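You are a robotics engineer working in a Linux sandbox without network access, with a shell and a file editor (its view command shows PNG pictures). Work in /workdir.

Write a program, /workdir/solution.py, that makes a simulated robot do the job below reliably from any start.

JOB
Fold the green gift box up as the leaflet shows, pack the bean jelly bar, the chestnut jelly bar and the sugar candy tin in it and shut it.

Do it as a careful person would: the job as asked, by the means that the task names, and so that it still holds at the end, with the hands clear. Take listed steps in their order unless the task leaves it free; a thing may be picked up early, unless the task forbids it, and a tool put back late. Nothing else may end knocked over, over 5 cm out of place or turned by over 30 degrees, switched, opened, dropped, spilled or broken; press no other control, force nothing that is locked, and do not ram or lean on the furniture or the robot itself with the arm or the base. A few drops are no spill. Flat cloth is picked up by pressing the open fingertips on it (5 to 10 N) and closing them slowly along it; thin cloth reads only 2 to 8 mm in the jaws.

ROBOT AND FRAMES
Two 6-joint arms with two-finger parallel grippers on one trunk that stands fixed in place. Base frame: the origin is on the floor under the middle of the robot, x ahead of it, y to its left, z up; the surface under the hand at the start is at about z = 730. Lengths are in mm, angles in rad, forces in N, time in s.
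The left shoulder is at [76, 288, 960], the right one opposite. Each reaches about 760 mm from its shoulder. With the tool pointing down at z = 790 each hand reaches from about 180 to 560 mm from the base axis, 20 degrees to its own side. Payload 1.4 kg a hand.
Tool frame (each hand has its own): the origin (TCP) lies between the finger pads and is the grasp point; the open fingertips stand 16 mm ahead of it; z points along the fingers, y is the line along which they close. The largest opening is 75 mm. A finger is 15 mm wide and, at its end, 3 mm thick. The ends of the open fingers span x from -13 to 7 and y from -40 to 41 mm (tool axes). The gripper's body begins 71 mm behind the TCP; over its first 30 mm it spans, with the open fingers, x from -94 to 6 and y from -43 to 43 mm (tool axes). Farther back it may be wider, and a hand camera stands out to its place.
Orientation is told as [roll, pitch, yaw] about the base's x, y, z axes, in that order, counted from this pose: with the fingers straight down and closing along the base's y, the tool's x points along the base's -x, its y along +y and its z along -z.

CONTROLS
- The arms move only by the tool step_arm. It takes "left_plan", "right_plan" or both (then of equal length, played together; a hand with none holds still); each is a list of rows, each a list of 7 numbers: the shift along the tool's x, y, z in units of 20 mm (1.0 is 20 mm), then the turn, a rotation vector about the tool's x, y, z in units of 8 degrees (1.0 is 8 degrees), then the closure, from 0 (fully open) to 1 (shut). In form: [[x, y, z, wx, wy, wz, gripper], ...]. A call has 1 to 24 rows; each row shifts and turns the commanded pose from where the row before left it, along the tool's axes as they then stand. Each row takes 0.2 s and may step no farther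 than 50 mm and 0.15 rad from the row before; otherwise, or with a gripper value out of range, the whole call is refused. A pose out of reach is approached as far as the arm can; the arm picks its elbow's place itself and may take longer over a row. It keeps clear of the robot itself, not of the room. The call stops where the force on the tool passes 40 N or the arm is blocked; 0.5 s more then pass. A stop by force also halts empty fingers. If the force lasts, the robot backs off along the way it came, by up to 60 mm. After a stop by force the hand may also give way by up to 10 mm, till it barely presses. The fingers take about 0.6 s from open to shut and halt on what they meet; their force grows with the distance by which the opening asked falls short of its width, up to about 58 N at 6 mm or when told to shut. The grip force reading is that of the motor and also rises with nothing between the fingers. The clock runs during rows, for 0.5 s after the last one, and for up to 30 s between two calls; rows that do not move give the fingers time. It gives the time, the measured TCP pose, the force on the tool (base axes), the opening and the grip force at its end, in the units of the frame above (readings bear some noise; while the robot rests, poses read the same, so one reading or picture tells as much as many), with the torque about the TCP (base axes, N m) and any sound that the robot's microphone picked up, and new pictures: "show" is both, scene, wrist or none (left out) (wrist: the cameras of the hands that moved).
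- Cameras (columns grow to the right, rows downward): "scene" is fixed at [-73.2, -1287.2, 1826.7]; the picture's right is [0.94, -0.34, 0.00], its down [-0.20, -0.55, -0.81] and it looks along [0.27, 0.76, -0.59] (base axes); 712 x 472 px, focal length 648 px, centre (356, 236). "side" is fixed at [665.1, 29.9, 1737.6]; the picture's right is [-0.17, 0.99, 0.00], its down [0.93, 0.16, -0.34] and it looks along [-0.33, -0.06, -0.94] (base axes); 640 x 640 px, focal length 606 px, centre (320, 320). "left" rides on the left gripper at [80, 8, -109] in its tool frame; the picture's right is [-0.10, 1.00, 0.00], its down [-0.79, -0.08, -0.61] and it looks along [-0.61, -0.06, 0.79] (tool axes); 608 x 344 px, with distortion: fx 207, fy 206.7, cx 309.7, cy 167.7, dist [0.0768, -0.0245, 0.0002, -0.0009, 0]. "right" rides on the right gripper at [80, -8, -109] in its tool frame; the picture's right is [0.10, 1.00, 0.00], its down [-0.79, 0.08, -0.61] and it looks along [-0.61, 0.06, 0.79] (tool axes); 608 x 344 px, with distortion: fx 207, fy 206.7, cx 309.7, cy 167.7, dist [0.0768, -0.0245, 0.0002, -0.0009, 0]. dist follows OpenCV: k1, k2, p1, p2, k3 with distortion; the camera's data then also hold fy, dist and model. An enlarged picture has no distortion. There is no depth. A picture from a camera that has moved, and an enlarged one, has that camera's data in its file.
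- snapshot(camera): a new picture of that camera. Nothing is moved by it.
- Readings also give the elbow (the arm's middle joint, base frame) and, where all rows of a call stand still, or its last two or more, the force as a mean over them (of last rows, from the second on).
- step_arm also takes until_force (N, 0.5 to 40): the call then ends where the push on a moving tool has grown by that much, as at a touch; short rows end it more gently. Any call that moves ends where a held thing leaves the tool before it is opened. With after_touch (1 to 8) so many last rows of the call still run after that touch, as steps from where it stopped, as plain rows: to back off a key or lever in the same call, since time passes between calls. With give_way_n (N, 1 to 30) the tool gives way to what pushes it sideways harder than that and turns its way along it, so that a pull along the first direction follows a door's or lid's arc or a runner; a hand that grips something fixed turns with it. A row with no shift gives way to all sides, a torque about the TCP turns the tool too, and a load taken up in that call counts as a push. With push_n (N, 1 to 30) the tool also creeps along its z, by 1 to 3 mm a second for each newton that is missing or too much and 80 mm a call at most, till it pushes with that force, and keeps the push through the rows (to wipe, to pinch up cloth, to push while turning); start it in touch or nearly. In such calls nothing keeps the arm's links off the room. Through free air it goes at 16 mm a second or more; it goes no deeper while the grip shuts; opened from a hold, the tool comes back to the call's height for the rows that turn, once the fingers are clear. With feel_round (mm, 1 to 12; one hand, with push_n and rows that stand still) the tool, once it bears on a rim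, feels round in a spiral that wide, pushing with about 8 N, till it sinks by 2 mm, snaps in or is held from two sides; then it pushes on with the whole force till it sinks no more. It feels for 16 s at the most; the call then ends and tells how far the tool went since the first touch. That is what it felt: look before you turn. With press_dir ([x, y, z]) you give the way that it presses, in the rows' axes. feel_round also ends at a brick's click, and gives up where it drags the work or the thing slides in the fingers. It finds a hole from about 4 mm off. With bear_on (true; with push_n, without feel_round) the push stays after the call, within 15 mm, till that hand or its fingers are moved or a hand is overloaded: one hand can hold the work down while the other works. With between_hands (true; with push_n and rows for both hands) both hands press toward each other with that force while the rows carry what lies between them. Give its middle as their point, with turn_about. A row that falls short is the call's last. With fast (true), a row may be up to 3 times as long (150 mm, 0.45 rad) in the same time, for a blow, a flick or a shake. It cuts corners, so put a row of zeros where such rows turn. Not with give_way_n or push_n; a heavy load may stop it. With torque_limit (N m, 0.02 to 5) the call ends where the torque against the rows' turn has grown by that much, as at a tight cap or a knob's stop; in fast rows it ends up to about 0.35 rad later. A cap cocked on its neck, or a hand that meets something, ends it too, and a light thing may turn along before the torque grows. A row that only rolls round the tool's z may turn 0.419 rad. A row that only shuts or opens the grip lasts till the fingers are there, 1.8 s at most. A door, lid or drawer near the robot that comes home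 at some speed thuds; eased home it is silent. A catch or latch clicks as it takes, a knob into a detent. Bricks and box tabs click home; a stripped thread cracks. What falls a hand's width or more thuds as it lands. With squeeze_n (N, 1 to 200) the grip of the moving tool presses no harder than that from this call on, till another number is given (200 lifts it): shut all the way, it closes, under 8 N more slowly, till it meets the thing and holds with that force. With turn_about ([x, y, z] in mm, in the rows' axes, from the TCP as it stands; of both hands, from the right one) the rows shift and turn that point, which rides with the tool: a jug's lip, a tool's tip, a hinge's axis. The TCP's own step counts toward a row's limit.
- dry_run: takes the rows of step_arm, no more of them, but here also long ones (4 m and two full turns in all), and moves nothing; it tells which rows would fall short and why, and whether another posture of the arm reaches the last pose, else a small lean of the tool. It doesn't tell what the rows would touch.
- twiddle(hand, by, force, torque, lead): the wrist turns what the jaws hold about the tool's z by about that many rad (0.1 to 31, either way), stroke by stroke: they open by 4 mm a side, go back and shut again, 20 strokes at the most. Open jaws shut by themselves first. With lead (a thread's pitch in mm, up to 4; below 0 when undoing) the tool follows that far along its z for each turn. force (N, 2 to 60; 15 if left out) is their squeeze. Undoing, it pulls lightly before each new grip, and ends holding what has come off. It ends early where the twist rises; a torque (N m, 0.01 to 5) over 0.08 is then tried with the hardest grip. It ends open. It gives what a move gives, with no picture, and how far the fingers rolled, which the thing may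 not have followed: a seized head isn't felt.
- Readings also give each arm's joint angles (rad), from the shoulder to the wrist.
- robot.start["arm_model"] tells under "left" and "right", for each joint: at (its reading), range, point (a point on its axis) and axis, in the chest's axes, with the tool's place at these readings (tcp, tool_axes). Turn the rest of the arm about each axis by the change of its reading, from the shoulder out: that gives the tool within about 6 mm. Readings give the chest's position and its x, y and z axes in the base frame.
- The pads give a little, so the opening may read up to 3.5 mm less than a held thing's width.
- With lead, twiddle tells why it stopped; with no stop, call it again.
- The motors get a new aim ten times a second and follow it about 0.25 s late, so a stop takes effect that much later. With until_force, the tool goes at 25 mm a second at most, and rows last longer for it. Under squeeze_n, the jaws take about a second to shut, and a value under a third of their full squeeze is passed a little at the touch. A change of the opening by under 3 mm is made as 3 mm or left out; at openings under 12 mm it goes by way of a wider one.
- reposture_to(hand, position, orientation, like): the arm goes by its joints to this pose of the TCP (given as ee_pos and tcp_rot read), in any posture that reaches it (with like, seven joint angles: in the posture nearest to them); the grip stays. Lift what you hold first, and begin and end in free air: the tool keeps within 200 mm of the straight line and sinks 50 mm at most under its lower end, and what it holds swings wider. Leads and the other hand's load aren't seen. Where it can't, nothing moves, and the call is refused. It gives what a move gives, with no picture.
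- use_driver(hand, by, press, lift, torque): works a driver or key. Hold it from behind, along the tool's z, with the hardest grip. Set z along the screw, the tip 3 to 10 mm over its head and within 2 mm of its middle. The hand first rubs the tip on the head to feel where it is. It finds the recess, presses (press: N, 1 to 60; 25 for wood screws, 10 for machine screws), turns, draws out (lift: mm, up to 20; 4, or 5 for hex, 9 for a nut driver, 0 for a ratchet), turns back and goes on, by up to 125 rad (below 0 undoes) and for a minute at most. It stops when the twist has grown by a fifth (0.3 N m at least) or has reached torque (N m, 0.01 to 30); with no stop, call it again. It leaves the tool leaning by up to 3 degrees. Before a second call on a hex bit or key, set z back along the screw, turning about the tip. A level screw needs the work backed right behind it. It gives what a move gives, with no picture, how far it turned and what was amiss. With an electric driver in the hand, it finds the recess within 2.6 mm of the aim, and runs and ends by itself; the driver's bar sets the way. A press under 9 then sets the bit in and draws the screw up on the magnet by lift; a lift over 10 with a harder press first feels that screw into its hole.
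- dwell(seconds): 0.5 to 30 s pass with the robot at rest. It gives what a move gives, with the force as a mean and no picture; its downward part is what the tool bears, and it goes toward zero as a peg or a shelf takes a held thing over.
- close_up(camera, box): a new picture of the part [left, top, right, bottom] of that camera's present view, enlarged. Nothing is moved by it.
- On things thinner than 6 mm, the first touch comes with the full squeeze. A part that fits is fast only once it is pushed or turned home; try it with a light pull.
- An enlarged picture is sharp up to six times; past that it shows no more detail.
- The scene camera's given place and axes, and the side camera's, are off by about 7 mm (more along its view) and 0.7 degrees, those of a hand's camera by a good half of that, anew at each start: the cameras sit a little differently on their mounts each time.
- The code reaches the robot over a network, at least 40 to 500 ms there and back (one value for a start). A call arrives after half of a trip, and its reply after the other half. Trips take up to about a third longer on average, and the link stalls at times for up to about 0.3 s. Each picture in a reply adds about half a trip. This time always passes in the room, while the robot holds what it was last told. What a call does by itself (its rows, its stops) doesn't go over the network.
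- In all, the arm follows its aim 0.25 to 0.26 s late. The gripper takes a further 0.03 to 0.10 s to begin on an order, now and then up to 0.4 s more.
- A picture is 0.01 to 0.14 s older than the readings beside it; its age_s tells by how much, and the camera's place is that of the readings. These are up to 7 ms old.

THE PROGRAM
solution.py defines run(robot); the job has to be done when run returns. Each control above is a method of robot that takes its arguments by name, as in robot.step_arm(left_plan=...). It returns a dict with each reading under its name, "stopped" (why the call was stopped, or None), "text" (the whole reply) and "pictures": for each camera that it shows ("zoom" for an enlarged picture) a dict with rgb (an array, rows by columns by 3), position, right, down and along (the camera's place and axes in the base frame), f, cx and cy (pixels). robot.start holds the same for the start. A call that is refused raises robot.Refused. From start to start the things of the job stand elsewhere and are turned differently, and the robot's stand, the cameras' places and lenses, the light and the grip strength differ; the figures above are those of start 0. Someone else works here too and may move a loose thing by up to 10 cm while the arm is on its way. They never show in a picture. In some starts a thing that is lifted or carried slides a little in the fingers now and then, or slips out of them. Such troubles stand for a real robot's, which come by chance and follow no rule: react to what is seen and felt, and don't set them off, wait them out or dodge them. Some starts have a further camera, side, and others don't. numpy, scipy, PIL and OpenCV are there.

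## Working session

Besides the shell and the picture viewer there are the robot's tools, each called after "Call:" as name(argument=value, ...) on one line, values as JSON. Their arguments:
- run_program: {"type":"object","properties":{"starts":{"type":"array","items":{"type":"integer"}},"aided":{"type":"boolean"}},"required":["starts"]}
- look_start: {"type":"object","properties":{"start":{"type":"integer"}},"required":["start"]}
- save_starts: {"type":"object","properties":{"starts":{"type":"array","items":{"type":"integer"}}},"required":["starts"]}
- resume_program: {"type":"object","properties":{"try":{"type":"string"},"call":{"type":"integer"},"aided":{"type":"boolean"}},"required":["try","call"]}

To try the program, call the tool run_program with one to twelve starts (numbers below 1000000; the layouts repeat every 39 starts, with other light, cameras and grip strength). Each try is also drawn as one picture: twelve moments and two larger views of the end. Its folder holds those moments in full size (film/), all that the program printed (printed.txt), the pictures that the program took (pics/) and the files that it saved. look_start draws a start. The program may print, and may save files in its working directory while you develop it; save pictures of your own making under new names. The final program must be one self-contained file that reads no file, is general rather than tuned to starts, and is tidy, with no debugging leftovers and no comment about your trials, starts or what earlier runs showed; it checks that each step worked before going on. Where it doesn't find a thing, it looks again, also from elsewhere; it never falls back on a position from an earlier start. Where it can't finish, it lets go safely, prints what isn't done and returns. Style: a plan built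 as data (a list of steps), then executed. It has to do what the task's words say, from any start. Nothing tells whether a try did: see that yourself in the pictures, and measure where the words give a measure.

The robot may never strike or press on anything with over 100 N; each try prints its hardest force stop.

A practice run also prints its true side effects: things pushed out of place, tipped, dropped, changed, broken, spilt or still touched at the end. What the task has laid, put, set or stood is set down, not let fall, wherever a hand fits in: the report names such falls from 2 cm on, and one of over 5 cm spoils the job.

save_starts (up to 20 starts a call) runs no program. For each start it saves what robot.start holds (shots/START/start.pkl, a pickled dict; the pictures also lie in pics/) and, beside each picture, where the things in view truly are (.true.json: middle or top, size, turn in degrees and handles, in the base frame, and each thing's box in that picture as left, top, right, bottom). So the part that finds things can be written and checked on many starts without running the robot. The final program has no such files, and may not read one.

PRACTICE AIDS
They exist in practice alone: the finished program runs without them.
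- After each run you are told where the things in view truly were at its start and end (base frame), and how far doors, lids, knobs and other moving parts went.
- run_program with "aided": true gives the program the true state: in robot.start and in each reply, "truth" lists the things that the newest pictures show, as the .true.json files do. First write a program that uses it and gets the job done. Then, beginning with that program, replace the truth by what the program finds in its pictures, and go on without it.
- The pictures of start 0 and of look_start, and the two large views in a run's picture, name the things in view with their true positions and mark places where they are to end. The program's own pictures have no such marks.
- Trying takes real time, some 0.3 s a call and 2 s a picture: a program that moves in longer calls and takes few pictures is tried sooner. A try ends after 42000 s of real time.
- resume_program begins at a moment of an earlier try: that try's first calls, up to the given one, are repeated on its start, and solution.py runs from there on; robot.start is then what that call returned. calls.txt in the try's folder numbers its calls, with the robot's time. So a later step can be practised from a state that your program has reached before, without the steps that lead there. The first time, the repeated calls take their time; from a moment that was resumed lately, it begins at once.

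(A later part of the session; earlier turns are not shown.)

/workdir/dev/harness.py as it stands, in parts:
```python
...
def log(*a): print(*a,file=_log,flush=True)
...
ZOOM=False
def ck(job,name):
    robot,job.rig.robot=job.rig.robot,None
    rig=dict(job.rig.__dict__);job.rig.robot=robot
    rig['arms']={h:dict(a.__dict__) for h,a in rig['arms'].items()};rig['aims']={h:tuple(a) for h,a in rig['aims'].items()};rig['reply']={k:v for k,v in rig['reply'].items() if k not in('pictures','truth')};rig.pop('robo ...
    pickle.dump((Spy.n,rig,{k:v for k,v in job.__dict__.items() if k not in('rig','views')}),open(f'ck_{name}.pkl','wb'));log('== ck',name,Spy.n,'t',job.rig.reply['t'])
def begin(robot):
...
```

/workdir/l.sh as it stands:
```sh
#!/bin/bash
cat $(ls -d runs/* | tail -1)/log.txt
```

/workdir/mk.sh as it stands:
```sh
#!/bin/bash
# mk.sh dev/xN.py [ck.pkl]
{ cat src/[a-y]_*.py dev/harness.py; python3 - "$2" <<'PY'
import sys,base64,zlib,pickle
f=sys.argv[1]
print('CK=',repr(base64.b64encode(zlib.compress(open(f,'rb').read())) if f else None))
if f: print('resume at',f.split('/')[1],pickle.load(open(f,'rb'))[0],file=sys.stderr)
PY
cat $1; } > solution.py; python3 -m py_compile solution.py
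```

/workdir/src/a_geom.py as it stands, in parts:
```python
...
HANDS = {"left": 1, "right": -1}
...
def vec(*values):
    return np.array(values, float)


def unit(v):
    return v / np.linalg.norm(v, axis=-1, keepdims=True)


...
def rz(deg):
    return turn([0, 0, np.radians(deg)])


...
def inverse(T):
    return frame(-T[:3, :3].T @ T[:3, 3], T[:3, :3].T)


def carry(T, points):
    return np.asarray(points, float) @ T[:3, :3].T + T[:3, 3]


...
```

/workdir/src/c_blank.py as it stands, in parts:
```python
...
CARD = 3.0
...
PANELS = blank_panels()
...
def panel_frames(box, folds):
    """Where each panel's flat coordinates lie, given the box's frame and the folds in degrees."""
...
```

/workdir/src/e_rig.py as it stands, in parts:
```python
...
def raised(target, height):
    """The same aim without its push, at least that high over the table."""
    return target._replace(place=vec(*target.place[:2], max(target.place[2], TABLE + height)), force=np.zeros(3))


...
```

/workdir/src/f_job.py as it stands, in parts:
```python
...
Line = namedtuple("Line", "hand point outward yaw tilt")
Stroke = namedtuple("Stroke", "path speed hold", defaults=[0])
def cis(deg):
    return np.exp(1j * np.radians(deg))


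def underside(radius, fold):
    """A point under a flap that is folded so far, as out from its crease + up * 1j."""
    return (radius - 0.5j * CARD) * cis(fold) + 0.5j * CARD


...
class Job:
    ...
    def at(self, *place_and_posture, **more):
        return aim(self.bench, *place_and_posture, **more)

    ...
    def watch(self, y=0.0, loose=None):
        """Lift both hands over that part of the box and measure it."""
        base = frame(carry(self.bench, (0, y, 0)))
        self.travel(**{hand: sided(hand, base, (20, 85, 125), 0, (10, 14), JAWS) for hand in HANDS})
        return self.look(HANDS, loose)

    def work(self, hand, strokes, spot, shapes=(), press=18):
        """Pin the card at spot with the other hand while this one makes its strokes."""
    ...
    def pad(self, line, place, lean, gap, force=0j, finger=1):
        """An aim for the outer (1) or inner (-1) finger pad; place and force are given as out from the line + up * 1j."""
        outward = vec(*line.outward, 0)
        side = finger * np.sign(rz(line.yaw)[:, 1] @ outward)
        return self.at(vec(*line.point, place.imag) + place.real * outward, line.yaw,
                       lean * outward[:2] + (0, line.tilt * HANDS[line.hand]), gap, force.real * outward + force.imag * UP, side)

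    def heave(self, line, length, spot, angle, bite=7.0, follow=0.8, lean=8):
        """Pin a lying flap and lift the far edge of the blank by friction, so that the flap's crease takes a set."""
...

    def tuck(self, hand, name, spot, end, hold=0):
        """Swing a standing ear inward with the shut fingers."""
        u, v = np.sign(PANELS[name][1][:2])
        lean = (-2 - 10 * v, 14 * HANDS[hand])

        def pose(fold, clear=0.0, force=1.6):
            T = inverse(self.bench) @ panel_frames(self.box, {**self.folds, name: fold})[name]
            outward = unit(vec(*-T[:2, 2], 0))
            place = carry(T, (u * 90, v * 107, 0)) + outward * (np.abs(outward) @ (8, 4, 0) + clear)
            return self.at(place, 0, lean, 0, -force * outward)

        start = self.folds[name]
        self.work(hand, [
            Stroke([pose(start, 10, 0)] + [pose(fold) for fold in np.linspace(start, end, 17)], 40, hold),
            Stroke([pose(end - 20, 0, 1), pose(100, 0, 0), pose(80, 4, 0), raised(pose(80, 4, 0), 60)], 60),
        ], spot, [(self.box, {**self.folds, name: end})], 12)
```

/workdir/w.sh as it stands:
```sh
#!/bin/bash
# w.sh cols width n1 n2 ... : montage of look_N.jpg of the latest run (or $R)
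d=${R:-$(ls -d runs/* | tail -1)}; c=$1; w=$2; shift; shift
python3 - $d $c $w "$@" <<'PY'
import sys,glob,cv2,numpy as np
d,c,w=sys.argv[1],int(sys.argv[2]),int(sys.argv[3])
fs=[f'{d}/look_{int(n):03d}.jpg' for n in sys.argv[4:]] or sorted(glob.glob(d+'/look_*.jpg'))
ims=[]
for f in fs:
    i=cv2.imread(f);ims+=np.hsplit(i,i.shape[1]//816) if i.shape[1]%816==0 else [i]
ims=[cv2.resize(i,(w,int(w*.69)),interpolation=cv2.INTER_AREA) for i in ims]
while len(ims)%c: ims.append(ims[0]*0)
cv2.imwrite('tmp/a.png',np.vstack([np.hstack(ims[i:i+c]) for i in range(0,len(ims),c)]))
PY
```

Call:
resume_program(try="036_start17", call=78, aided=true)

```text
start 17: the program ran to its end; ended at 298 s after 51 calls; force stops 0; side effects: none; picture: runs/038_start17/film.png
truly, at the start (base frame, mm): green gift box middle [393.0, 41.0, 731.0], turned -78.0 degrees; bean jelly bar middle [400.0, 340.0, 739.0], turned -83.0 degrees; green gift box inside top [394.0, 41.0, 733.0], turned -78.0 degrees; chestnut jelly bar middle [511.0, 240.0, 739.0], turned -125.0 degrees; sugar candy tin middle [324.0, -154.0, 739.0], turned -108.0 degrees; green gift box inner wall middle [268.0, 15.0, 731.0], turned to -0.0 degrees (shut 90.0, open 0.0); green gift box wall top middle [291.0, 20.0, 731.0], turned to -0.0 degrees (shut 90.0, open 0.0); green gift box front wall middle [315.0, 25.0, 731.0], turned to -0.0 degrees (shut 90.0, open 0.0); green gift box right front ear middle [333.0, -75.0, 731.0], turned to -0.0 degrees (shut 90.0, open 0.0); green gift box left side middle [372.0, 141.0, 731.0], turned to 0.0 degrees (shut 90.0, open 0.0); green gift box left back ear middle [450.0, 157.0, 731.0], turned to 0.0 degrees (shut 90.0, open 0.0); green gift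 box left front ear middle [293.0, 124.0, 731.0], turned to -0.0 degrees (shut 90.0, open 0.0); green gift box right side middle [413.0, -59.0, 731.0], turned to 0.0 degrees (shut 90.0, open 0.0); green gift box left lid wing middle [528.0, 162.0, 731.0], turned to 0.0 degrees (shut 90.0, open 0.0); green gift box back wall middle [471.0, 57.0, 731.0], turned to -0.0 degrees (shut 90.0, open 0.0); green gift box right back ear middle [491.0, -43.0, 731.0], turned to 0.0 degrees (shut 90.0, open 0.0)
truly, at the end (base frame, mm): green gift box middle [401.0, 75.0, 732.0], turned -166.0 degrees; bean jelly bar middle [400.0, 340.0, 739.0], turned -83.0 degrees; green gift box inside top [401.0, 74.0, 733.0], turned -166.0 degrees; chestnut jelly bar middle [511.0, 240.0, 739.0], turned -125.0 degrees; sugar candy tin middle [312.0, -158.0, 739.0], turned -107.0 degrees; green gift box left front ear middle [464.0, 175.0, 752.0], turned to -1.0 degrees (shut 90.0, open 0.0); green gift box back wall middle [420.0, -2.0, 732.0], turned to -0.0 degrees (shut 90.0, open 0.0); green gift box front wall middle [381.0, 153.0, 732.0], turned to 0.2 degrees (shut 90.0, open 0.0); green gift box right back ear middle [338.0, -22.0, 752.0], turned to -0.8 degrees (shut 90.0, open 0.0); green gift box left back ear middle [503.0, 19.0, 752.0], turned to -1.1 degrees (shut 90.0, open 0.0); green gift box wall top middle [375.0, 176.0, 732.0], turned to -0.0 degrees (shut 90.0, open 0.0); green gift box left side middle [483.0, 96.0, 752.0], turned to 80.7 degrees (shut 90.0, open 0.0); green gift box lid middle [438.0, -74.0, 732.0], turned to 0.1 degrees (shut 90.0, open 0.0); green gift box inner wall middle [370.0, 199.0, 732.0], turned to 0.0 degrees (shut 90.0, open 0.0); green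 gift box right side middle [319.0, 55.0, 752.0], turned to 82.4 degrees (shut 90.0, open 0.0); green gift box right front ear middle [299.0, 134.0, 752.0], turned to -0.8 degrees (shut 90.0, open 0.0)
truly, parts that move: green gift box inner wall turns from 90 (shut) to 0 (open) degrees: -0 at the start, -0 to -0 on the way, 0 at the end; green gift box wall top turns from 90 (shut) to 0 (open) degrees: -0 at the start, -0 to -0 on the way, -0 at the end; green gift box front wall turns from 90 (shut) to 0 (open) degrees: -0 at the start, -0 to 1.7 on the way, 0.2 at the end; green gift box right front ear turns from 90 (shut) to 0 (open) degrees: -0 at the start, -9.7 to 0.1 on the way, -0.8 at the end; green gift box left side turns from 90 (shut) to 0 (open) degrees: 0 at the start, 0 to 136.1 on the way, 80.7 at the end; green gift box left back ear turns from 90 (shut) to 0 (open) degrees: 0 at the start, -3.6 to 0 on the way, -1.1 at the end; green gift box left front ear turns from 90 (shut) to 0 (open) degrees: -0 at the start, -3.6 to 0.1 on the way, -1 at the end; green gift box right side turns from 90 (shut) to 0 (open) degrees: 0 at the start, 0 to 138.9 on the way, 82.4 at the end
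```

```bash
cd /workdir && ./l.sh; ./w.sh 4 450
```

```text
   posture left 14 60 [10. 10.]
    81 right at [  14.5 -118.9    4.9] aim [  12.  -122.7   -0. ] F [ 1.5 -8.1  2.7] gap 63.4
  zoom 83 ([398.0, 74.0, 732.0], -76.0, 0) 
    84 right at [ 15.3 -69.1 133.5] aim [ 12.  -71.3 137. ] F [ 1.3 -8.5  3.1] gap 63.4
  zoom 85 ([416.0, 78.0, 783.0], -76.0, 39) RS6 LS37 BW10
    86 right at [  12.3 -138.    52.8] aim [  12.  -136.4   54.3] F [-0.2  0.3 -1.2] gap 63.1
  zoom 87 ([399.0, 74.0, 744.0], -76.0, 9) LS9
  look 91 hit 461/10 box [384.3  73.3 729.9] [ -0.    0.1 -76.3] ([399.0, 74.0, 732.0], -76.0, 0) LS12(12)
   posture right 16 90 [-10.   0.]
    94 left at [-11.9 118.4  -2. ] aim [-12.  121.7   0.2] F [-1.3  2.1  2.5] gap 63.1
  zoom 95 ([399.0, 73.0, 731.0], -76.0, 0) LS12
    96 left at [-14.1  63.7 131.7] aim [-12.1  70.4 136.5] F [-0.2  3.9 -0.3] gap 63.1
  zoom 97 ([382.0, 70.0, 781.0], -76.0, 37) RS37 LS31 BW10 RW5
    98 left at [-11.3 135.2  55.9] aim [-12.  135.4  54.3] F [-1.9 -2.4 -0.4] gap 62.8
  zoom 99 ([398.0, 73.0, 744.0], -76.0, 9) RS9 LS17 FW2 RW2
  look 103 hit 461/10 box [384.6  73.5 730.1] [  0.    0.  -76.5] ([399.0, 73.0, 732.0], -76.0, 0) LS13(17) RS11
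== ck set 103 t 219.7
   posture right 7 -30 [-20. -30.]
    106 left at [-26.   77.6  31.9] aim [-25.   88.5  29.8] F [1.1 5.2 0.8] gap 63.1
  zoom 107 ([399.0, 74.0, 731.0], -76.0, 0) RS12 LS96
    108 left at [-26.4  58.5  22. ] aim [-25.   58.4  19.4] F [-0.5  2.9  4.3] gap 62.9
  zoom 109 ([399.0, 74.0, 731.0], -76.0, 0) RS12 LS136 LFE-3 LBE-3
    111 left at [-25.  103.3  57.7] aim [-25.  102.5  56.1] F [ 0.2  1.4 -0.8] gap 62.8
  zoom 112 ([399.0, 74.0, 731.0], -76.0, 0) RS12 LS81
  look 116 hit 453/7 box [385.1  75.9 730. ] [ -0.   -0.  -76.2] ([400.0, 75.0, 732.0], -76.0, 0) LS81(81) RS11
   posture left 10 0 [-10.  30.]
    119 right at [ 25.1 -81.1  36.2] aim [ 25.  -89.1  29.7] F [ 3.9 -7.1  1.8] gap 63.3
  zoom 120 ([400.0, 75.0, 731.0], -76.0, 0) RS96 LS81
    121 right at [ 25.5 -58.3  25.7] aim [ 25.  -58.4  19.5] F [ 1.5 -4.2  7.9] gap 63.2
  zoom 122 ([400.0, 75.0, 731.0], -76.0, 0) RS138 LS81 RBE-8 RFE-8
    124 right at [  24.4 -101.9   55.6] aim [  25.  -102.5   56.2] F [-0.1  0.2 -0.3] gap 63.1
  zoom 125 ([401.0, 76.0, 731.0], -76.0, 0) RS82 LS81
  look 129 hit 441/13 box [386.2  74.9 729.9] [ -0.    0.  -76.1] ([401.0, 75.0, 732.0], -76.0, 0) LS81(81) RS83(82)
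== ck sides 129 t 296.9
```

```bash
cd /workdir
cat > dev/x12.py <<'E'
def run(robot):
    global ZOOM
    job=begin(robot);rig=job.rig;ZOOM=True
    try:
        for hand,name,spot in [('left','left front ear',(0,-30)),('left','right front ear',(0,-30)),('right','left back ear',(0,25)),('right','right back ear',(0,25))]:
            job.tuck(hand,name,spot,150,6);job.folds[name]=85;job.watch(0,{name:(0,120)})
        ck(job,'ears')
    except Halted as e: log('HALT',e)
E
./mk.sh dev/x12.py runs/038_start17/ck_sides.pkl && python3 dev/mock.py -v | grep -v ' at '
```

```text
   posture right 17 0 [  0. -20.]
   posture right 17 0 [  0. -20.]
   posture left 9 60 [-20.   0.]
   posture left 5 30 [-20.  10.]
== ck ears 173 t 402.7
mock ok t=403resume at 038_start17 129
```

Call:
resume_program(try="038_start17", call=129, aided=true)

```text
start 17: the program ran to its end; ended at 416 s after 45 calls; force stops 0; side effects: none; picture: runs/039_start17/film.png
truly, at the start (base frame, mm): green gift box middle [393.0, 41.0, 731.0], turned -78.0 degrees; bean jelly bar middle [400.0, 340.0, 739.0], turned -83.0 degrees; green gift box inside top [394.0, 41.0, 733.0], turned -78.0 degrees; chestnut jelly bar middle [511.0, 240.0, 739.0], turned -125.0 degrees; sugar candy tin middle [324.0, -154.0, 739.0], turned -108.0 degrees; green gift box inner wall middle [268.0, 15.0, 731.0], turned to -0.0 degrees (shut 90.0, open 0.0); green gift box wall top middle [291.0, 20.0, 731.0], turned to -0.0 degrees (shut 90.0, open 0.0); green gift box front wall middle [315.0, 25.0, 731.0], turned to -0.0 degrees (shut 90.0, open 0.0); green gift box right front ear middle [333.0, -75.0, 731.0], turned to -0.0 degrees (shut 90.0, open 0.0); green gift box left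 side middle [372.0, 141.0, 731.0], turned to 0.0 degrees (shut 90.0, open 0.0); green gift box left back ear middle [450.0, 157.0, 731.0], turned to 0.0 degrees (shut 90.0, open 0.0); green gift box left front ear middle [293.0, 124.0, 731.0], turned to -0.0 degrees (shut 90.0, open 0.0); green gift box right side middle [413.0, -59.0, 731.0], turned to 0.0 degrees (shut 90.0, open 0.0); green gift box left lid wing middle [528.0, 162.0, 731.0], turned to 0.0 degrees (shut 90.0, open 0.0); green gift box back wall middle [471.0, 57.0, 731.0], turned to -0.0 degrees (shut 90.0, open 0.0); green gift box right back ear middle [491.0, -43.0, 731.0], turned to 0.0 degrees (shut 90.0, open 0.0)
truly, at the end (base frame, mm): green gift box middle [408.0, 72.0, 732.0], turned -163.0 degrees; bean jelly bar middle [400.0, 340.0, 739.0], turned -83.0 degrees; green gift box inside top [408.0, 71.0, 733.0], turned -163.0 degrees; chestnut jelly bar middle [511.0, 240.0, 739.0], turned -125.0 degrees; sugar candy tin middle [312.0, -158.0, 739.0], turned -107.0 degrees; green gift box left front ear middle [455.0, 145.0, 761.0], turned to 89.7 degrees (shut 90.0, open 0.0); green gift box left back ear middle [490.0, 39.0, 760.0], turned to 90.0 degrees (shut 90.0, open 0.0); green gift box back wall middle [431.0, -4.0, 732.0], turned to -0.0 degrees (shut 90.0, open 0.0); green gift box right back ear middle [351.0, -28.0, 752.0], turned to 2.3 degrees (shut 90.0, open 0.0); green gift box front wall middle [384.0, 148.0, 732.0], turned to 0.4 degrees (shut 90.0, open 0.0); green gift box left side middle [494.0, 98.0, 750.0], turned to 65.1 degrees (shut 90.0, open 0.0); green gift box lid middle [453.0, -75.0, 732.0], turned to 0.0 degrees (shut 90.0, open 0.0); green gift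 box wall top middle [378.0, 171.0, 732.0], turned to 0.3 degrees (shut 90.0, open 0.0); green gift box inner wall middle [371.0, 194.0, 733.0], turned to 1.2 degrees (shut 90.0, open 0.0); green gift box right side middle [327.0, 48.0, 752.0], turned to 82.4 degrees (shut 90.0, open 0.0); green gift box right lid wing middle [366.0, -105.0, 732.0], turned to 1.4 degrees (shut 90.0, open 0.0)
truly, parts that move: green gift box inner wall turns from 90 (shut) to 0 (open) degrees: -0 at the start, -0 to 1.4 on the way, 1.2 at the end; green gift box wall top turns from 90 (shut) to 0 (open) degrees: -0 at the start, -0 to 0.4 on the way, 0.3 at the end; green gift box front wall turns from 90 (shut) to 0 (open) degrees: -0 at the start, -0 to 2.5 on the way, 0.4 at the end; green gift box right front ear turns from 90 (shut) to 0 (open) degrees: -0 at the start, -9.7 to 14.4 on the way, -0.4 at the end; green gift box left side turns from 90 (shut) to 0 (open) degrees: 0 at the start, 0 to 136.1 on the way, 65.1 at the end; green gift box left back ear turns from 90 (shut) to 0 (open) degrees: 0 at the start, -3.6 to 152.3 on the way, 90 at the end; green gift box left front ear turns from 90 (shut) to 0 (open) degrees: -0 at the start, -3.6 to 151.9 on the way, 89.7 at the end; green gift box right side turns from 90 (shut) to 0 (open) degrees: 0 at the start, 0 to 138.9 on the way, 82.4 at the end
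```

```bash
cd /workdir && ./l.sh; ./w.sh 4 400
```

```text
   posture right 17 0 [  0. -20.]
    132 left at [-27.2  69.1  36. ] aim [-31.4  59.4  29.5] F [-0.8 -1.5  1.7] gap 0.0
  zoom 134 ([401.0, 75.0, 731.0], -76.0, 0) LFE150 RS82 LS66
    136 left at [-73.3  53.3  60.4] aim [-72.4  53.9  60.1] F [ 0.4 -0.5 -1.2] gap 0.0
  zoom 137 ([401.0, 75.0, 731.0], -76.0, 0) LFE90 RS82 LS66
  look 141 hit 450/34 box [386.3  75.9 729.9] [ -0.1   0.  -76.1] ([401.0, 75.0, 732.0], -76.0, 0) LS69(66) LFE88(90) RS83(82)
   posture right 17 0 [  0. -20.]
    144 left at [-71.6 -83.9  33.7] aim [-31.4 -58.8  29.2] F [-6.8  1.1  8.6] gap 0.0
  zoom 145 ([407.0, 66.0, 731.0], -73.0, 0) LFE90 RS98 LS66 RFE14
    147 left at [-71.8 -54.2  62.5] aim [-72.4 -53.2  60.1] F [ 0.7  1.  -1.9] gap 0.0
  zoom 148 ([407.0, 66.0, 731.0], -73.0, 0) LFE90 RS82 LS66
  look 152 hit 488/32 box [391.3  67.  729.6] [ -0.1  -0.  -73. ] ([407.0, 66.0, 732.0], -73.0, 0) IW3(1) LS68(66) LFE89(90) RS82(82)
   posture left 15 60 [-20.   0.]
    155 right at [29.4 75.3 37.5] aim [31.6 66.6 32.1] F [ 0.9 -1.9 -0. ] gap 0.0
  zoom 156 ([407.0, 67.0, 731.0], -73.0, 0) LFE90 RS82 LS62 LBE152
    158 right at [73.1 63.2 58.8] aim [72.3 61.7 60.4] F [-1.6  1.9 -0.4] gap 0.0
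  zoom 159 ([407.0, 67.0, 731.0], -73.0, 0) LFE90 RS82 LS65 LBE90
  look 163 hit 455/31 box [391.6  66.9 729.7] [ -0.1   0.  -73. ] ([407.0, 66.0, 732.0], -73.0, 0) WT3(0) IW3(1) LS66(65) LFE89(90) LBE90(90) RS83(82)
   posture left 6 30 [-20.  10.]
    166 right at [ 47.9 -70.1  34.2] aim [ 31.4 -58.7  29.1] F [3.4 2.6 2. ] gap 0.0
  zoom 167 ([407.0, 73.0, 731.0], -73.0, 0) LFE90 RS122 LS65 RBE2 LBE90
    169 right at [ 72.  -51.8  59.7] aim [ 72.4 -53.1  60.2] F [ 0.  -0.2 -0.9] gap 0.0
  zoom 170 ([407.0, 73.0, 731.0], -73.0, 0) LFE90 RS82 LS65 RBE2 LBE90
  look 174 hit 439/42 box [392.4  72.2 729.7] [ -0.1   0.  -73.3] ([408.0, 72.0, 732.0], -73.0, 0) WT3(0) IW3(1) LS66(65) LFE89(90) LBE90(90) RS82(82) RBE3(2)
== ck ears 174 t 415.4
```

```bash
cd /workdir && ./w.sh 4 400
```

```text
(no output)
```

View /workdir/tmp/a.png

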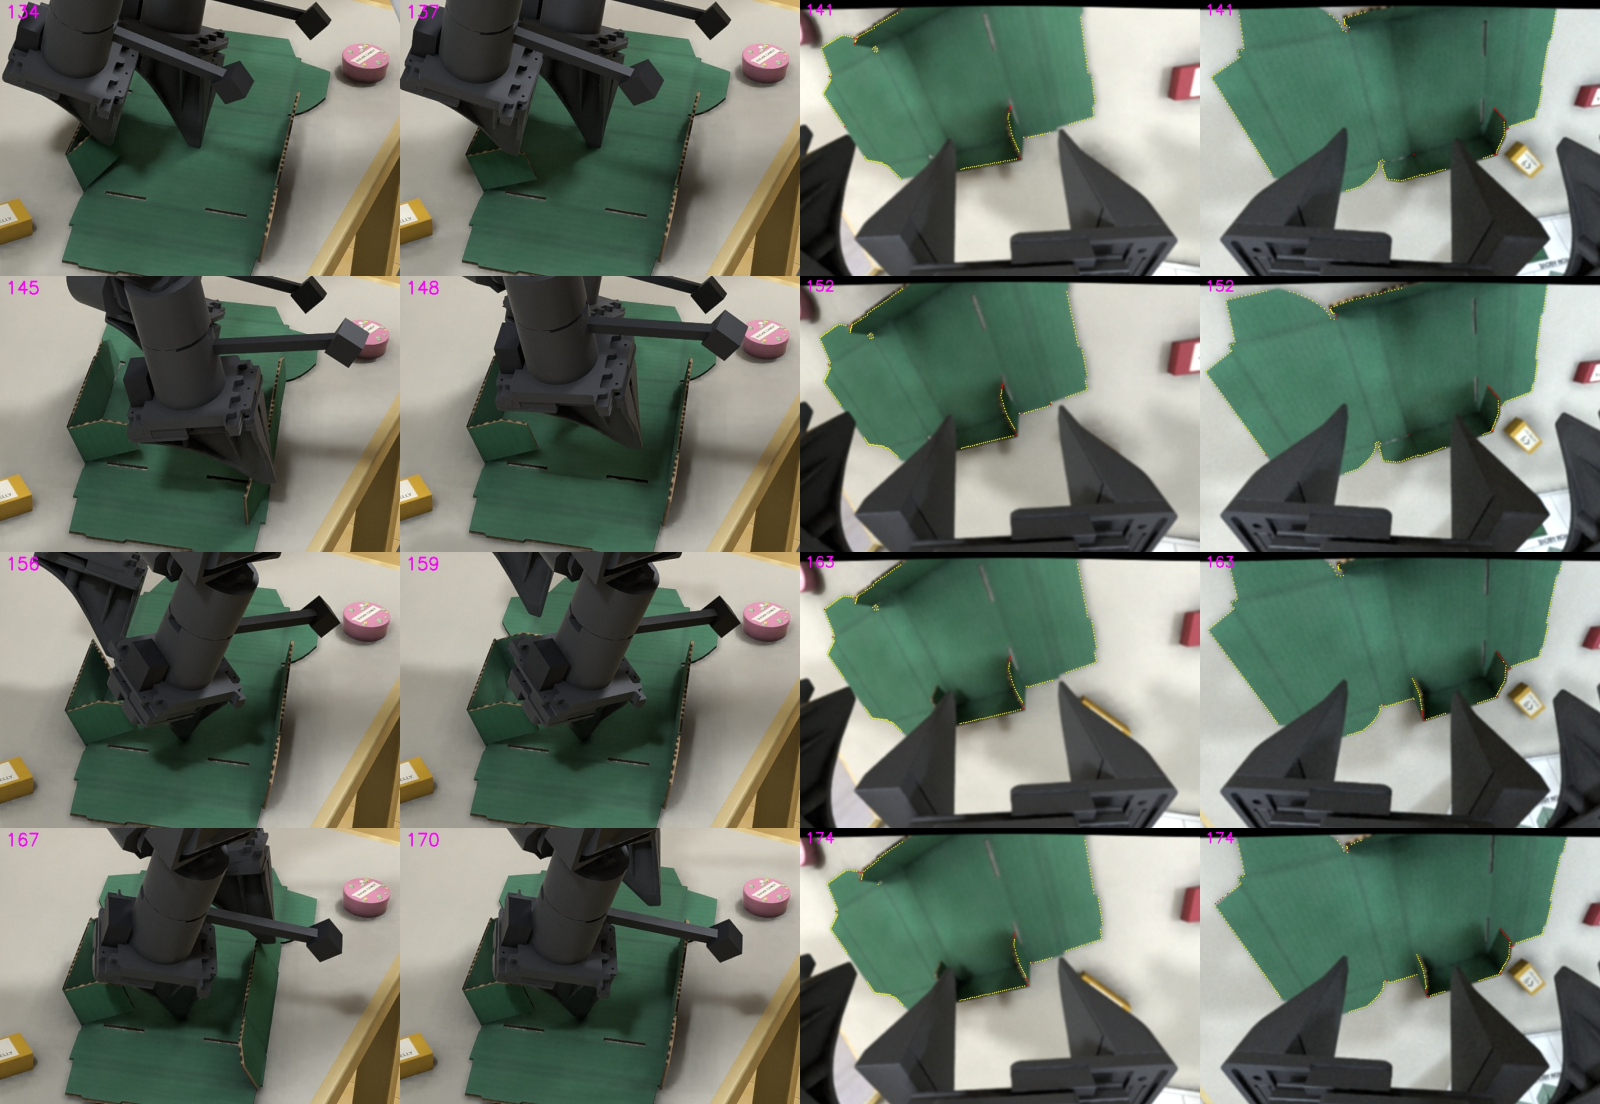

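```bash
cd /workdir
python3 - <<'E'
s=open('src/f_job.py').read()
a=s.index('    def tuck(')
s=s[:a]+'''    def tuck(self, hand, name, spot, end, hold=0):
        """Swing a standing ear inward, pushing low on it with the flat or the back of the shut fingers."""
        u, v = np.sign(PANELS[name][1][:2])
        upright = {**self.folds, PANELS[name][0]: 86}

        def pose(fold, clear=0.0, force=1.1):
            T = inverse(self.bench) @ panel_frames(self.box, {**upright, name: fold})[name]
            outward = unit(vec(*-T[:2, 2], 0))
            yaw = HANDS[hand] * np.clip(v * (fold - 90), 0, 65)
            back, flat = rz(yaw).T[:2]
            place = carry(T, (u * 94, v * 94, 0)) + outward * (7 * abs(outward @ back) + 3.5 * abs(outward @ flat) + clear)
            return self.at(place, yaw, (3 * outward + 12 * (outward @ flat) * flat)[:2], 0, -force * outward)

        start = self.folds[name]
        self.work(hand, [
            Stroke([pose(start, 14, 0)] + [pose(fold) for fold in np.linspace(start, end, 17)], 40, hold),
            Stroke([pose(end - 20, 0, 0.7), pose(100, 0, 0), pose(80, 4, 0), raised(pose(80, 6, 0), 60)], 60),
        ], spot, [(self.box, {**self.folds, name: end})], 14)
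'''
open('src/f_job.py','w').write(s)
E
sed -i 's/(0,-30)/(0,-45)/g; s/(0,25)/(0,42)/g' dev/x12.py
./mk.sh dev/x12.py runs/038_start17/ck_sides.pkl && python3 dev/mock.py -v | grep -v ' at '
```

```text
   posture right 7 -30 [-10. -30.]
   posture right 16 0 [  0. -20.]
   posture left 0 60 [-10.  30.]
call 154 {'right LBE': (4, array([  8.,  12., -20.]))}
call 155 {'right LBE': (4, array([  8.,  12., -20.]))}
call 156 {'right LBE': (4, array([  8.,  12., -20.]))}
   posture left 5 30 [-20.  10.]
== ck ears 177 t 421.2999999999997
mock ok t=421resume at 038_start17 129
```

```bash
cd /workdir && sed -i 's/(0,-45)/(0,-80)/g; s/(0,42)/(0,85)/g' dev/x12.py
./mk.sh dev/x12.py runs/038_start17/ck_sides.pkl && python3 dev/mock.py -v | grep -v ' at '
```

```text
   posture right 18 0 [  0. -20.]
   posture right 19 0 [  0. -10.]
   posture left 15 0 [-10.  20.]
call 154 {'right LBE': (4, array([  8.,  12., -20.]))}
call 155 {'right LBE': (4, array([  8.,  12., -20.]))}
call 156 {'right LBE': (4, array([  8.,  12., -20.]))}
   posture left 18 30 [ 0. 10.]
== ck ears 177 t 418.69999999999976
mock ok t=419resume at 038_start17 129
```

Call:
resume_program(try="038_start17", call=129, aided=true)

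```text
start 17: the program ran to its end; ended at 433 s after 49 calls; force stops 0; side effects: none; picture: runs/040_start17/film.png
truly, at the start (base frame, mm): green gift box middle [393.0, 41.0, 731.0], turned -78.0 degrees; bean jelly bar middle [400.0, 340.0, 739.0], turned -83.0 degrees; green gift box inside top [394.0, 41.0, 733.0], turned -78.0 degrees; chestnut jelly bar middle [511.0, 240.0, 739.0], turned -125.0 degrees; sugar candy tin middle [324.0, -154.0, 739.0], turned -108.0 degrees; green gift box inner wall middle [268.0, 15.0, 731.0], turned to -0.0 degrees (shut 90.0, open 0.0); green gift box wall top middle [291.0, 20.0, 731.0], turned to -0.0 degrees (shut 90.0, open 0.0); green gift box front wall middle [315.0, 25.0, 731.0], turned to -0.0 degrees (shut 90.0, open 0.0); green gift box right front ear middle [333.0, -75.0, 731.0], turned to -0.0 degrees (shut 90.0, open 0.0); green gift box left side middle [372.0, 141.0, 731.0], turned to 0.0 degrees (shut 90.0, open 0.0); green gift box left back ear middle [450.0, 157.0, 731.0], turned to 0.0 degrees (shut 90.0, open 0.0); green gift box left front ear middle [293.0, 124.0, 731.0], turned to -0.0 degrees (shut 90.0, open 0.0); green gift box right side middle [413.0, -59.0, 731.0], turned to 0.0 degrees (shut 90.0, open 0.0); green gift box left lid wing middle [528.0, 162.0, 731.0], turned to 0.0 degrees (shut 90.0, open 0.0); green gift box back wall middle [471.0, 57.0, 731.0], turned to -0.0 degrees (shut 90.0, open 0.0); green gift box right back ear middle [491.0, -43.0, 731.0], turned to 0.0 degrees (shut 90.0, open 0.0)
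truly, at the end (base frame, mm): green gift box middle [400.0, 76.0, 732.0], turned -166.0 degrees; bean jelly bar middle [400.0, 340.0, 739.0], turned -83.0 degrees; green gift box inside top [401.0, 74.0, 733.0], turned -166.0 degrees; chestnut jelly bar middle [511.0, 240.0, 739.0], turned -125.0 degrees; sugar candy tin middle [312.0, -158.0, 739.0], turned -107.0 degrees; green gift box left front ear middle [448.0, 145.0, 759.0], turned to 89.1 degrees (shut 90.0, open 0.0); green gift box right back ear middle [353.0, 5.0, 756.0], turned to 87.6 degrees (shut 90.0, open 0.0); green gift box left back ear middle [477.0, 37.0, 758.0], turned to 88.9 degrees (shut 90.0, open 0.0); green gift box back wall middle [420.0, -2.0, 732.0], turned to -0.1 degrees (shut 90.0, open 0.0); green gift box front wall middle [381.0, 153.0, 732.0], turned to 0.0 degrees (shut 90.0, open 0.0); green gift box wall top middle [375.0, 176.0, 732.0], turned to 0.1 degrees (shut 90.0, open 0.0); green gift box left side middle [485.0, 97.0, 751.0], turned to 72.9 degrees (shut 90.0, open 0.0); green gift box lid middle [438.0, -74.0, 732.0], turned to 0.1 degrees (shut 90.0, open 0.0); green gift box inner wall middle [369.0, 199.0, 732.0], turned to 0.0 degrees (shut 90.0, open 0.0); green gift box right front ear middle [328.0, 117.0, 757.0], turned to 86.1 degrees (shut 90.0, open 0.0); green gift box right side middle [317.0, 55.0, 752.0], turned to 78.6 degrees (shut 90.0, open 0.0)
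truly, parts that move: green gift box inner wall turns from 90 (shut) to 0 (open) degrees: -0 at the start, -0 to -0 on the way, 0 at the end; green gift box wall top turns from 90 (shut) to 0 (open) degrees: -0 at the start, -0 to 0.1 on the way, 0.1 at the end; green gift box front wall turns from 90 (shut) to 0 (open) degrees: -0 at the start, -0 to 0.2 on the way, 0 at the end; green gift box right front ear turns from 90 (shut) to 0 (open) degrees: -0 at the start, -0.8 to 145.7 on the way, 86.1 at the end; green gift box left side turns from 90 (shut) to 0 (open) degrees: 0 at the start, 0 to 85.7 on the way, 72.9 at the end; green gift box left back ear turns from 90 (shut) to 0 (open) degrees: 0 at the start, -1.1 to 150.4 on the way, 88.9 at the end; green gift box left front ear turns from 90 (shut) to 0 (open) degrees: -0 at the start, -1 to 150.5 on the way, 89.1 at the end; green gift box right side turns from 90 (shut) to 0 (open) degrees: 0 at the start, 0 to 85.3 on the way, 78.6 at the end
```

```bash
cd /workdir && ./l.sh; ./w.sh 4 400
```

```text
   posture right 18 0 [  0. -20.]
    133 left at [-23.8  62.7  18.4] aim [-25.2  59.   15.4] F [-0.1  0.3 -1.1] gap 0.0
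  zoom 135 ([401.0, 75.0, 731.0], -76.0, 0) LFE150 LS76
    137 left at [-74.4  46.3  60.7] aim [-74.4  46.9  60.1] F [ 0.9 -0.8 -0.6] gap 0.0
  zoom 138 ([401.0, 75.0, 731.0], -76.0, 0) LFE89 LS75
  look 142 hit 453/30 box [385.6  75.7 729.8] [ -0.1  -0.  -76.1] ([401.0, 75.0, 732.0], -76.0, 0) LS76(75) LFE88(89) RS83(82)
   posture right 19 0 [  0. -10.]
    146 left at [-27.3 -59.3  18.1] aim [-27.4 -55.3  15.4] F [-1.8 -0.1  1.5] gap 0.0
  zoom 147 ([401.0, 75.0, 731.0], -76.0, 0) RS77 RFE146
    149 left at [-73.9 -47.   61.5] aim [-73.2 -46.8  60.3] F [ 0.3 -0.2 -0.3] gap 0.0
  zoom 150 ([401.0, 75.0, 731.0], -76.0, 0) RS77 RFE86
  look 154 hit 477/27 box [385.6  75.4 729.8] [ -0.1  -0.  -76.1] ([401.0, 75.0, 732.0], -76.0, 0) LS75(75) LFE88(89) RS78(77) RFE85(86)
   posture left 16 0 [-10.  20.]
    158 right at [23.2 62.4 16.1] aim [25.2 59.  15.4] F [-0.2  2.2 -2.2] gap 0.0
  zoom 159 ([400.0, 76.0, 732.0], -76.0, 0) LFE89 LBE150 LS73 RS77 RFE86
    161 right at [74.5 47.3 60.6] aim [74.5 46.9 60.2] F [ 0.5 -0.8 -0.3] gap 0.0
  zoom 162 ([400.0, 76.0, 732.0], -76.0, 0) LFE89 LBE89 LS73 RS77 RFE86
  look 166 hit 478/39 box [385.2  76.1 729.7] [ -0.  -0. -76.] ([400.0, 76.0, 732.0], -76.0, 0) LS74(73) LFE88(89) LBE89(89) RS78(77) RFE85(86)
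   posture left 18 30 [ 0. 10.]
    170 right at [ 27.2 -59.6  16.1] aim [ 27.4 -55.3  15.4] F [ 0.9 -1.4  1.3] gap 0.0
  zoom 171 ([400.0, 76.0, 732.0], -76.0, 0) LFE89 LBE89 RBE148 LS73 RS80 RFE86
    173 right at [ 74.2 -46.7  58.4] aim [ 73.3 -46.8  60.2] F [-0.   0.  -1.5] gap 0.0
  zoom 174 ([400.0, 76.0, 732.0], -76.0, 0) LFE89 LBE89 RBE88 RS79 RFE86
  look 178 hit 507/39 box [385.3  75.8 729.6] [ -0.  -0. -76.] ([400.0, 76.0, 732.0], -76.0, 0) LS74(73) LFE88(89) LBE89(89) RS79(79) RFE85(86) RBE88(88)
== ck ears 178 t 431.7
```

```bash
cd /workdir
cat >> src/f_job.py <<'E'

    def roll(self, line, spot):
        """Raise the front wall, bend the inner wall over it with one finger and pinch it home against the other."""
        wall, bend = self.folds["front wall"], self.folds["wall top"] + self.folds["inner wall"]

        def pose(wall, bend, push, clear=0.0):
            way = wall + bend
            lean = np.interp(way, (60, 130, 180, 215), (35, 15, 12, 0))
            edge = 40.9 * cis(wall) + 6.9 * cis(wall + min(0.55 * bend, 90)) + underside(39.4, way)
            tip = edge - 10 * cis(max(way, 101 - lean)) + np.interp(way, (120, 180), (3, 0)) + clear
            gap = np.interp(bend, (0, 30, 80, 115), (-6, 10, 10, 0)) + (CARD / 2 - tip.real) / cis(lean).real
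            force = push * cis(90 + max(way, 70 - lean))
            return self.pad(line, tip, lean, max(gap, 0), complex(min(force.real, 0), force.imag), -1)

        home = pose(90, 180, 0)
        pinch, wide = (self.pad(line, -3.45 + 13j - gap / 2, 0, gap, 0j, -1) for gap in (7, 30))
        self.work(line.hand, [
            Stroke([pose(wall, bend, 0, 12), pose(wall, bend, 0)] + [pose(fold, bend, 3) for fold in np.linspace(wall + 12, 90, 8)], 50),
            Stroke([pose(92, fold, 7) for fold in np.linspace(bend + 20, 90, 6)], 30),
            Stroke([pose(90, fold, 7) for fold in (100, 110, 120, 130)], 20),
            Stroke([pose(90, fold, 8) for fold in (145, 160)] + [pinch], 20, 1),
            Stroke([wide, raised(wide, 60)], 60),
        ], spot, [(self.box, {**self.folds, "front wall": 90, "wall top": top}) for top in (45, 90)])
E
cat > dev/x13.py <<'E'
def run(robot):
    global ZOOM
    job=begin(robot);rig=job.rig;ZOOM=True
    try:
        L=Line('left',(0,59.1),(0,1),0,0)
        job.heave(L,87.2,(0,-20),50,8,.6,12);job.folds['front wall']=20;job.watch(40,{'front wall':(0,50)})
        ck(job,'fw')
        if job.folds['front wall']<8: return
        job.roll(L,(0,-40));job.folds.update({n:90 for n in('front wall','wall top','inner wall','left side','right side')});job.watch(0)
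        ck(job,'roll')
    except Halted as e: log('HALT',e)
E
./mk.sh dev/x13.py runs/040_start17/ck_ears.pkl && python3 dev/mock.py -v
```

```text
   posture right 10 0 [-10. -30.]
== ck fw 190 t 454.4
   posture right 15 0 [-10. -20.]
call 205 {'hands': 10}
== ck roll 207 t 484.9
mock ok t=485resume at 040_start17 178
```

Call:
resume_program(try="040_start17", call=178, aided=true)

```text
start 17: the program ran to its end; ended at 458 s after 13 calls; force stops 0; side effects: none; picture: runs/041_start17/film.png
truly, at the start (base frame, mm): green gift box middle [393.0, 41.0, 731.0], turned -78.0 degrees; bean jelly bar middle [400.0, 340.0, 739.0], turned -83.0 degrees; green gift box inside top [394.0, 41.0, 733.0], turned -78.0 degrees; chestnut jelly bar middle [511.0, 240.0, 739.0], turned -125.0 degrees; sugar candy tin middle [324.0, -154.0, 739.0], turned -108.0 degrees; green gift box inner wall middle [268.0, 15.0, 731.0], turned to -0.0 degrees (shut 90.0, open 0.0); green gift box wall top middle [291.0, 20.0, 731.0], turned to -0.0 degrees (shut 90.0, open 0.0); green gift box front wall middle [315.0, 25.0, 731.0], turned to -0.0 degrees (shut 90.0, open 0.0); green gift box right front ear middle [333.0, -75.0, 731.0], turned to -0.0 degrees (shut 90.0, open 0.0); green gift box left side middle [372.0, 141.0, 731.0], turned to 0.0 degrees (shut 90.0, open 0.0); green gift box left back ear middle [450.0, 157.0, 731.0], turned to 0.0 degrees (shut 90.0, open 0.0); green gift box left front ear middle [293.0, 124.0, 731.0], turned to -0.0 degrees (shut 90.0, open 0.0); green gift box right side middle [413.0, -59.0, 731.0], turned to 0.0 degrees (shut 90.0, open 0.0); green gift box left lid wing middle [528.0, 162.0, 731.0], turned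 to 0.0 degrees (shut 90.0, open 0.0); green gift box back wall middle [471.0, 57.0, 731.0], turned to -0.0 degrees (shut 90.0, open 0.0); green gift box right back ear middle [491.0, -43.0, 731.0], turned to 0.0 degrees (shut 90.0, open 0.0)
truly, at the end (base frame, mm): green gift box middle [401.0, 76.0, 732.0], turned -166.0 degrees; bean jelly bar middle [400.0, 340.0, 739.0], turned -83.0 degrees; green gift box inside top [401.0, 74.0, 733.0], turned -166.0 degrees; chestnut jelly bar middle [511.0, 240.0, 739.0], turned -125.0 degrees; sugar candy tin middle [312.0, -158.0, 739.0], turned -107.0 degrees; green gift box right back ear middle [354.0, 6.0, 756.0], turned to 87.6 degrees (shut 90.0, open 0.0); green gift box left back ear middle [478.0, 37.0, 758.0], turned to 88.9 degrees (shut 90.0, open 0.0); green gift box left front ear middle [448.0, 146.0, 759.0], turned to 89.1 degrees (shut 90.0, open 0.0); green gift box back wall middle [420.0, -2.0, 731.0], turned to -0.0 degrees (shut 90.0, open 0.0); green gift box inner wall middle [370.0, 199.0, 732.0], turned to -0.2 degrees (shut 90.0, open 0.0); green gift box wall top middle [376.0, 176.0, 732.0], turned to -0.4 degrees (shut 90.0, open 0.0); green gift box front wall middle [381.0, 153.0, 732.0], turned to 0.7 degrees (shut 90.0, open 0.0); green gift box right side middle [318.0, 55.0, 752.0], turned to 78.6 degrees (shut 90.0, open 0.0); green gift box left side middle [486.0, 97.0, 751.0], turned to 72.9 degrees (shut 90.0, open 0.0); green gift box right front ear middle [328.0, 117.0, 757.0], turned to 86.0 degrees (shut 90.0, open 0.0); green gift box lid middle [438.0, -74.0, 732.0], turned to 0.0 degrees (shut 90.0, open 0.0)
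truly, parts that move: green gift box inner wall turns from 90 (shut) to 0 (open) degrees: -0 at the start, -0.2 to -0 on the way, -0.2 at the end; green gift box wall top turns from 90 (shut) to 0 (open) degrees: -0 at the start, -0.4 to 0.1 on the way, -0.4 at the end; green gift box front wall turns from 90 (shut) to 0 (open) degrees: -0 at the start, -0 to 0.7 on the way, 0.7 at the end; green gift box right front ear turns from 90 (shut) to 0 (open) degrees: -0 at the start, -0.8 to 145.7 on the way, 86 at the end; green gift box left side turns from 90 (shut) to 0 (open) degrees: 0 at the start, 0 to 85.7 on the way, 72.9 at the end; green gift box left back ear turns from 90 (shut) to 0 (open) degrees: 0 at the start, -1.1 to 150.4 on the way, 88.9 at the end; green gift box left front ear turns from 90 (shut) to 0 (open) degrees: -0 at the start, -1 to 150.5 on the way, 89.1 at the end; green gift box right side turns from 90 (shut) to 0 (open) degrees: 0 at the start, 0 to 85.3 on the way, 78.6 at the end
```

```bash
cd /workdir && ./l.sh; ./w.sh 4 400
```

```text
   posture right 10 0 [-10. -30.]
    181 left at [-142.6    1.2    0.8] aim [-146.3   -0.     0.4] F [-7.  -2.3  1. ] gap 63.4
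  zoom 183 ([401.0, 75.0, 731.0], -76.0, 0) RBE88 LBE89 RS79 RFE86 LFE89 LS73
    184 left at [-65.7  14.4  52.2] aim [-116.3   -0.    67.7] F [ 1.6  2.7 -0.5] gap 62.8
  zoom 185 ([401.0, 75.0, 731.0], -76.0, 0) RBE88 LBE89 RS79 RFE86 LFE89 LS73
    186 left at [-164.2   -0.3   30.3] aim [-162.2   -0.    31.2] F [ 1.   0.6 -1. ] gap 62.8
  zoom 187 ([401.0, 76.0, 731.0], -76.0, 0) RBE88 LBE89 RS79 RFE86 LFE89 LS73
  look 191 hit 494/32 box [385.8  76.3 729.5] [ -0.1  -0.  -76.1] ([401.0, 76.0, 732.0], -76.0, 0) LS74(73) LFE88(89) LBE91(89) RS79(79) RFE85(86) RBE88(88)
== ck fw 191 t 457.5
```

```bash
cd /workdir
python3 - <<'E'
s=open('src/f_job.py').read()
s=s.replace("lean * outward[:2] + (0, line.tilt * HANDS[line.hand]), gap","(lean * outward - line.tilt * rz(line.yaw)[:, 0])[:2], gap")
open('src/f_job.py','w').write(s)
E
cat > dev/x13.py <<'E'
def run(robot):
    global ZOOM
    job=begin(robot);rig=job.rig;ZOOM=True
    try:
        L=Line('left',(0,59.1),(0,1),0,0)
        job.heave(Line('right',(0,59.1),(0,-1),0,3),300.4,(0,80),40,4.5,.6,8);job.folds['front wall']=10;job.watch(0,{'front wall':(0,40),'back wall':(0,30)})
        ck(job,'fw')
        if job.folds['front wall']<6: return
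        job.roll(L,(0,-40));job.folds.update({n:90 for n in('front wall','wall top','inner wall','left side','right side')});job.watch(0)
        ck(job,'roll')
    except Halted as e: log('HALT',e)
E
./mk.sh dev/x13.py runs/040_start17/ck_ears.pkl && python3 dev/mock.py -v
```

```text
   posture left 16 -60 [-10.  20.]
== ck fw 191 t 460.09999999999997
   posture right 15 0 [-10. -20.]
call 206 {'hands': 10}
== ck roll 208 t 490.79999999999995
mock ok t=491resume at 040_start17 178
```

Call:
resume_program(try="040_start17", call=178, aided=true)

```text
start 17: the program ran to its end; ended at 464 s after 14 calls; force stops 0; side effects: none; picture: runs/042_start17/film.png
truly, at the start (base frame, mm): green gift box middle [393.0, 41.0, 731.0], turned -78.0 degrees; bean jelly bar middle [400.0, 340.0, 739.0], turned -83.0 degrees; green gift box inside top [394.0, 41.0, 733.0], turned -78.0 degrees; chestnut jelly bar middle [511.0, 240.0, 739.0], turned -125.0 degrees; sugar candy tin middle [324.0, -154.0, 739.0], turned -108.0 degrees; green gift box inner wall middle [268.0, 15.0, 731.0], turned to -0.0 degrees (shut 90.0, open 0.0); green gift box wall top middle [291.0, 20.0, 731.0], turned to -0.0 degrees (shut 90.0, open 0.0); green gift box front wall middle [315.0, 25.0, 731.0], turned to -0.0 degrees (shut 90.0, open 0.0); green gift box right front ear middle [333.0, -75.0, 731.0], turned to -0.0 degrees (shut 90.0, open 0.0); green gift box left side middle [372.0, 141.0, 731.0], turned to 0.0 degrees (shut 90.0, open 0.0); green gift box left back ear middle [450.0, 157.0, 731.0], turned to 0.0 degrees (shut 90.0, open 0.0); green gift box left front ear middle [293.0, 124.0, 731.0], turned to -0.0 degrees (shut 90.0, open 0.0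); green gift box right side middle [413.0, -59.0, 731.0], turned to 0.0 degrees (shut 90.0, open 0.0); green gift box left lid wing middle [528.0, 162.0, 731.0], turned to 0.0 degrees (shut 90.0, open 0.0); green gift box back wall middle [471.0, 57.0, 731.0], turned to -0.0 degrees (shut 90.0, open 0.0); green gift box right back ear middle [491.0, -43.0, 731.0], turned to 0.0 degrees (shut 90.0, open 0.0)
truly, at the end (base frame, mm): green gift box middle [400.0, 76.0, 732.0], turned -166.0 degrees; bean jelly bar middle [400.0, 340.0, 739.0], turned -83.0 degrees; green gift box inside top [401.0, 74.0, 733.0], turned -166.0 degrees; chestnut jelly bar middle [511.0, 240.0, 739.0], turned -125.0 degrees; sugar candy tin middle [312.0, -158.0, 739.0], turned -107.0 degrees; green gift box left front ear middle [448.0, 145.0, 759.0], turned to 88.9 degrees (shut 90.0, open 0.0); green gift box left back ear middle [477.0, 37.0, 758.0], turned to 88.8 degrees (shut 90.0, open 0.0); green gift box right back ear middle [354.0, 5.0, 756.0], turned to 87.5 degrees (shut 90.0, open 0.0); green gift box back wall middle [420.0, -2.0, 733.0], turned to 3.8 degrees (shut 90.0, open 0.0); green gift box lid middle [438.0, -74.0, 737.0], turned to -0.3 degrees (shut 90.0, open 0.0); green gift box front wall middle [381.0, 153.0, 732.0], turned to -0.0 degrees (shut 90.0, open 0.0); green gift box wall top middle [375.0, 176.0, 732.0], turned to 0.4 degrees (shut 90.0, open 0.0); green gift box left side middle [485.0, 97.0, 751.0], turned to 72.9 degrees (shut 90.0, open 0.0); green gift box inner wall middle [369.0, 199.0, 732.0], turned to 0.0 degrees (shut 90.0, open 0.0); green gift box right front ear middle [328.0, 117.0, 757.0], turned to 85.8 degrees (shut 90.0,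 open 0.0); green gift box right side middle [317.0, 55.0, 752.0], turned to 78.6 degrees (shut 90.0, open 0.0)
truly, parts that move: green gift box inner wall turns from 90 (shut) to 0 (open) degrees: -0 at the start, -0 to -0 on the way, 0 at the end; green gift box wall top turns from 90 (shut) to 0 (open) degrees: -0 at the start, -0 to 0.4 on the way, 0.4 at the end; green gift box front wall turns from 90 (shut) to 0 (open) degrees: -0 at the start, -0 to 4.9 on the way, -0 at the end; green gift box right front ear turns from 90 (shut) to 0 (open) degrees: -0 at the start, -0 to 86.1 on the way, 85.8 at the end; green gift box left side turns from 90 (shut) to 0 (open) degrees: 0 at the start, 0 to 72.9 on the way, 72.9 at the end; green gift box left back ear turns from 90 (shut) to 0 (open) degrees: 0 at the start, 0 to 88.9 on the way, 88.8 at the end; green gift box left front ear turns from 90 (shut) to 0 (open) degrees: -0 at the start, -0 to 89.1 on the way, 88.9 at the end; green gift box right side turns from 90 (shut) to 0 (open) degrees: 0 at the start, 0 to 78.6 on the way, 78.6 at the end
```

```bash
cd /workdir && ./l.sh; ./w.sh 4 400
```

```text
   posture left 16 -60 [-10.  20.]
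    181 right at [238.7  -3.   -0. ] aim [241.3  -0.    0.3] F [4.6 0.2 1.6] gap 63.8
  zoom 183 ([400.0, 76.0, 732.0], -76.0, 0) RFE86 LFE89 RS79 LS73
    185 right at [145.    0.9 179.3] aim [172.   -0.  193.8] F [ 0.8 -1.1 -0.8] gap 63.6
  zoom 186 ([400.0, 76.0, 732.0], -76.0, 0) RFE86 LFE89 RS79 LS73 RBE88 LBE89 BW4
    187 right at [252.7  -1.8  71.9] aim [253.   -0.   74.2] F [-1.1  1.6 -0.7] gap 63.6
  zoom 188 ([400.0, 76.0, 732.0], -76.0, 0) RFE86 LFE89 RS79 LS73
  look 192 hit 499/40 box [385.5  75.7 729.6] [ -0.   0. -76.] ([400.0, 76.0, 732.0], -76.0, 0) BW3(4) LS74(73) LFE88(89) LBE89(89) RS79(79) RFE85(86) RBE88(88)
== ck fw 192 t 463.1
```

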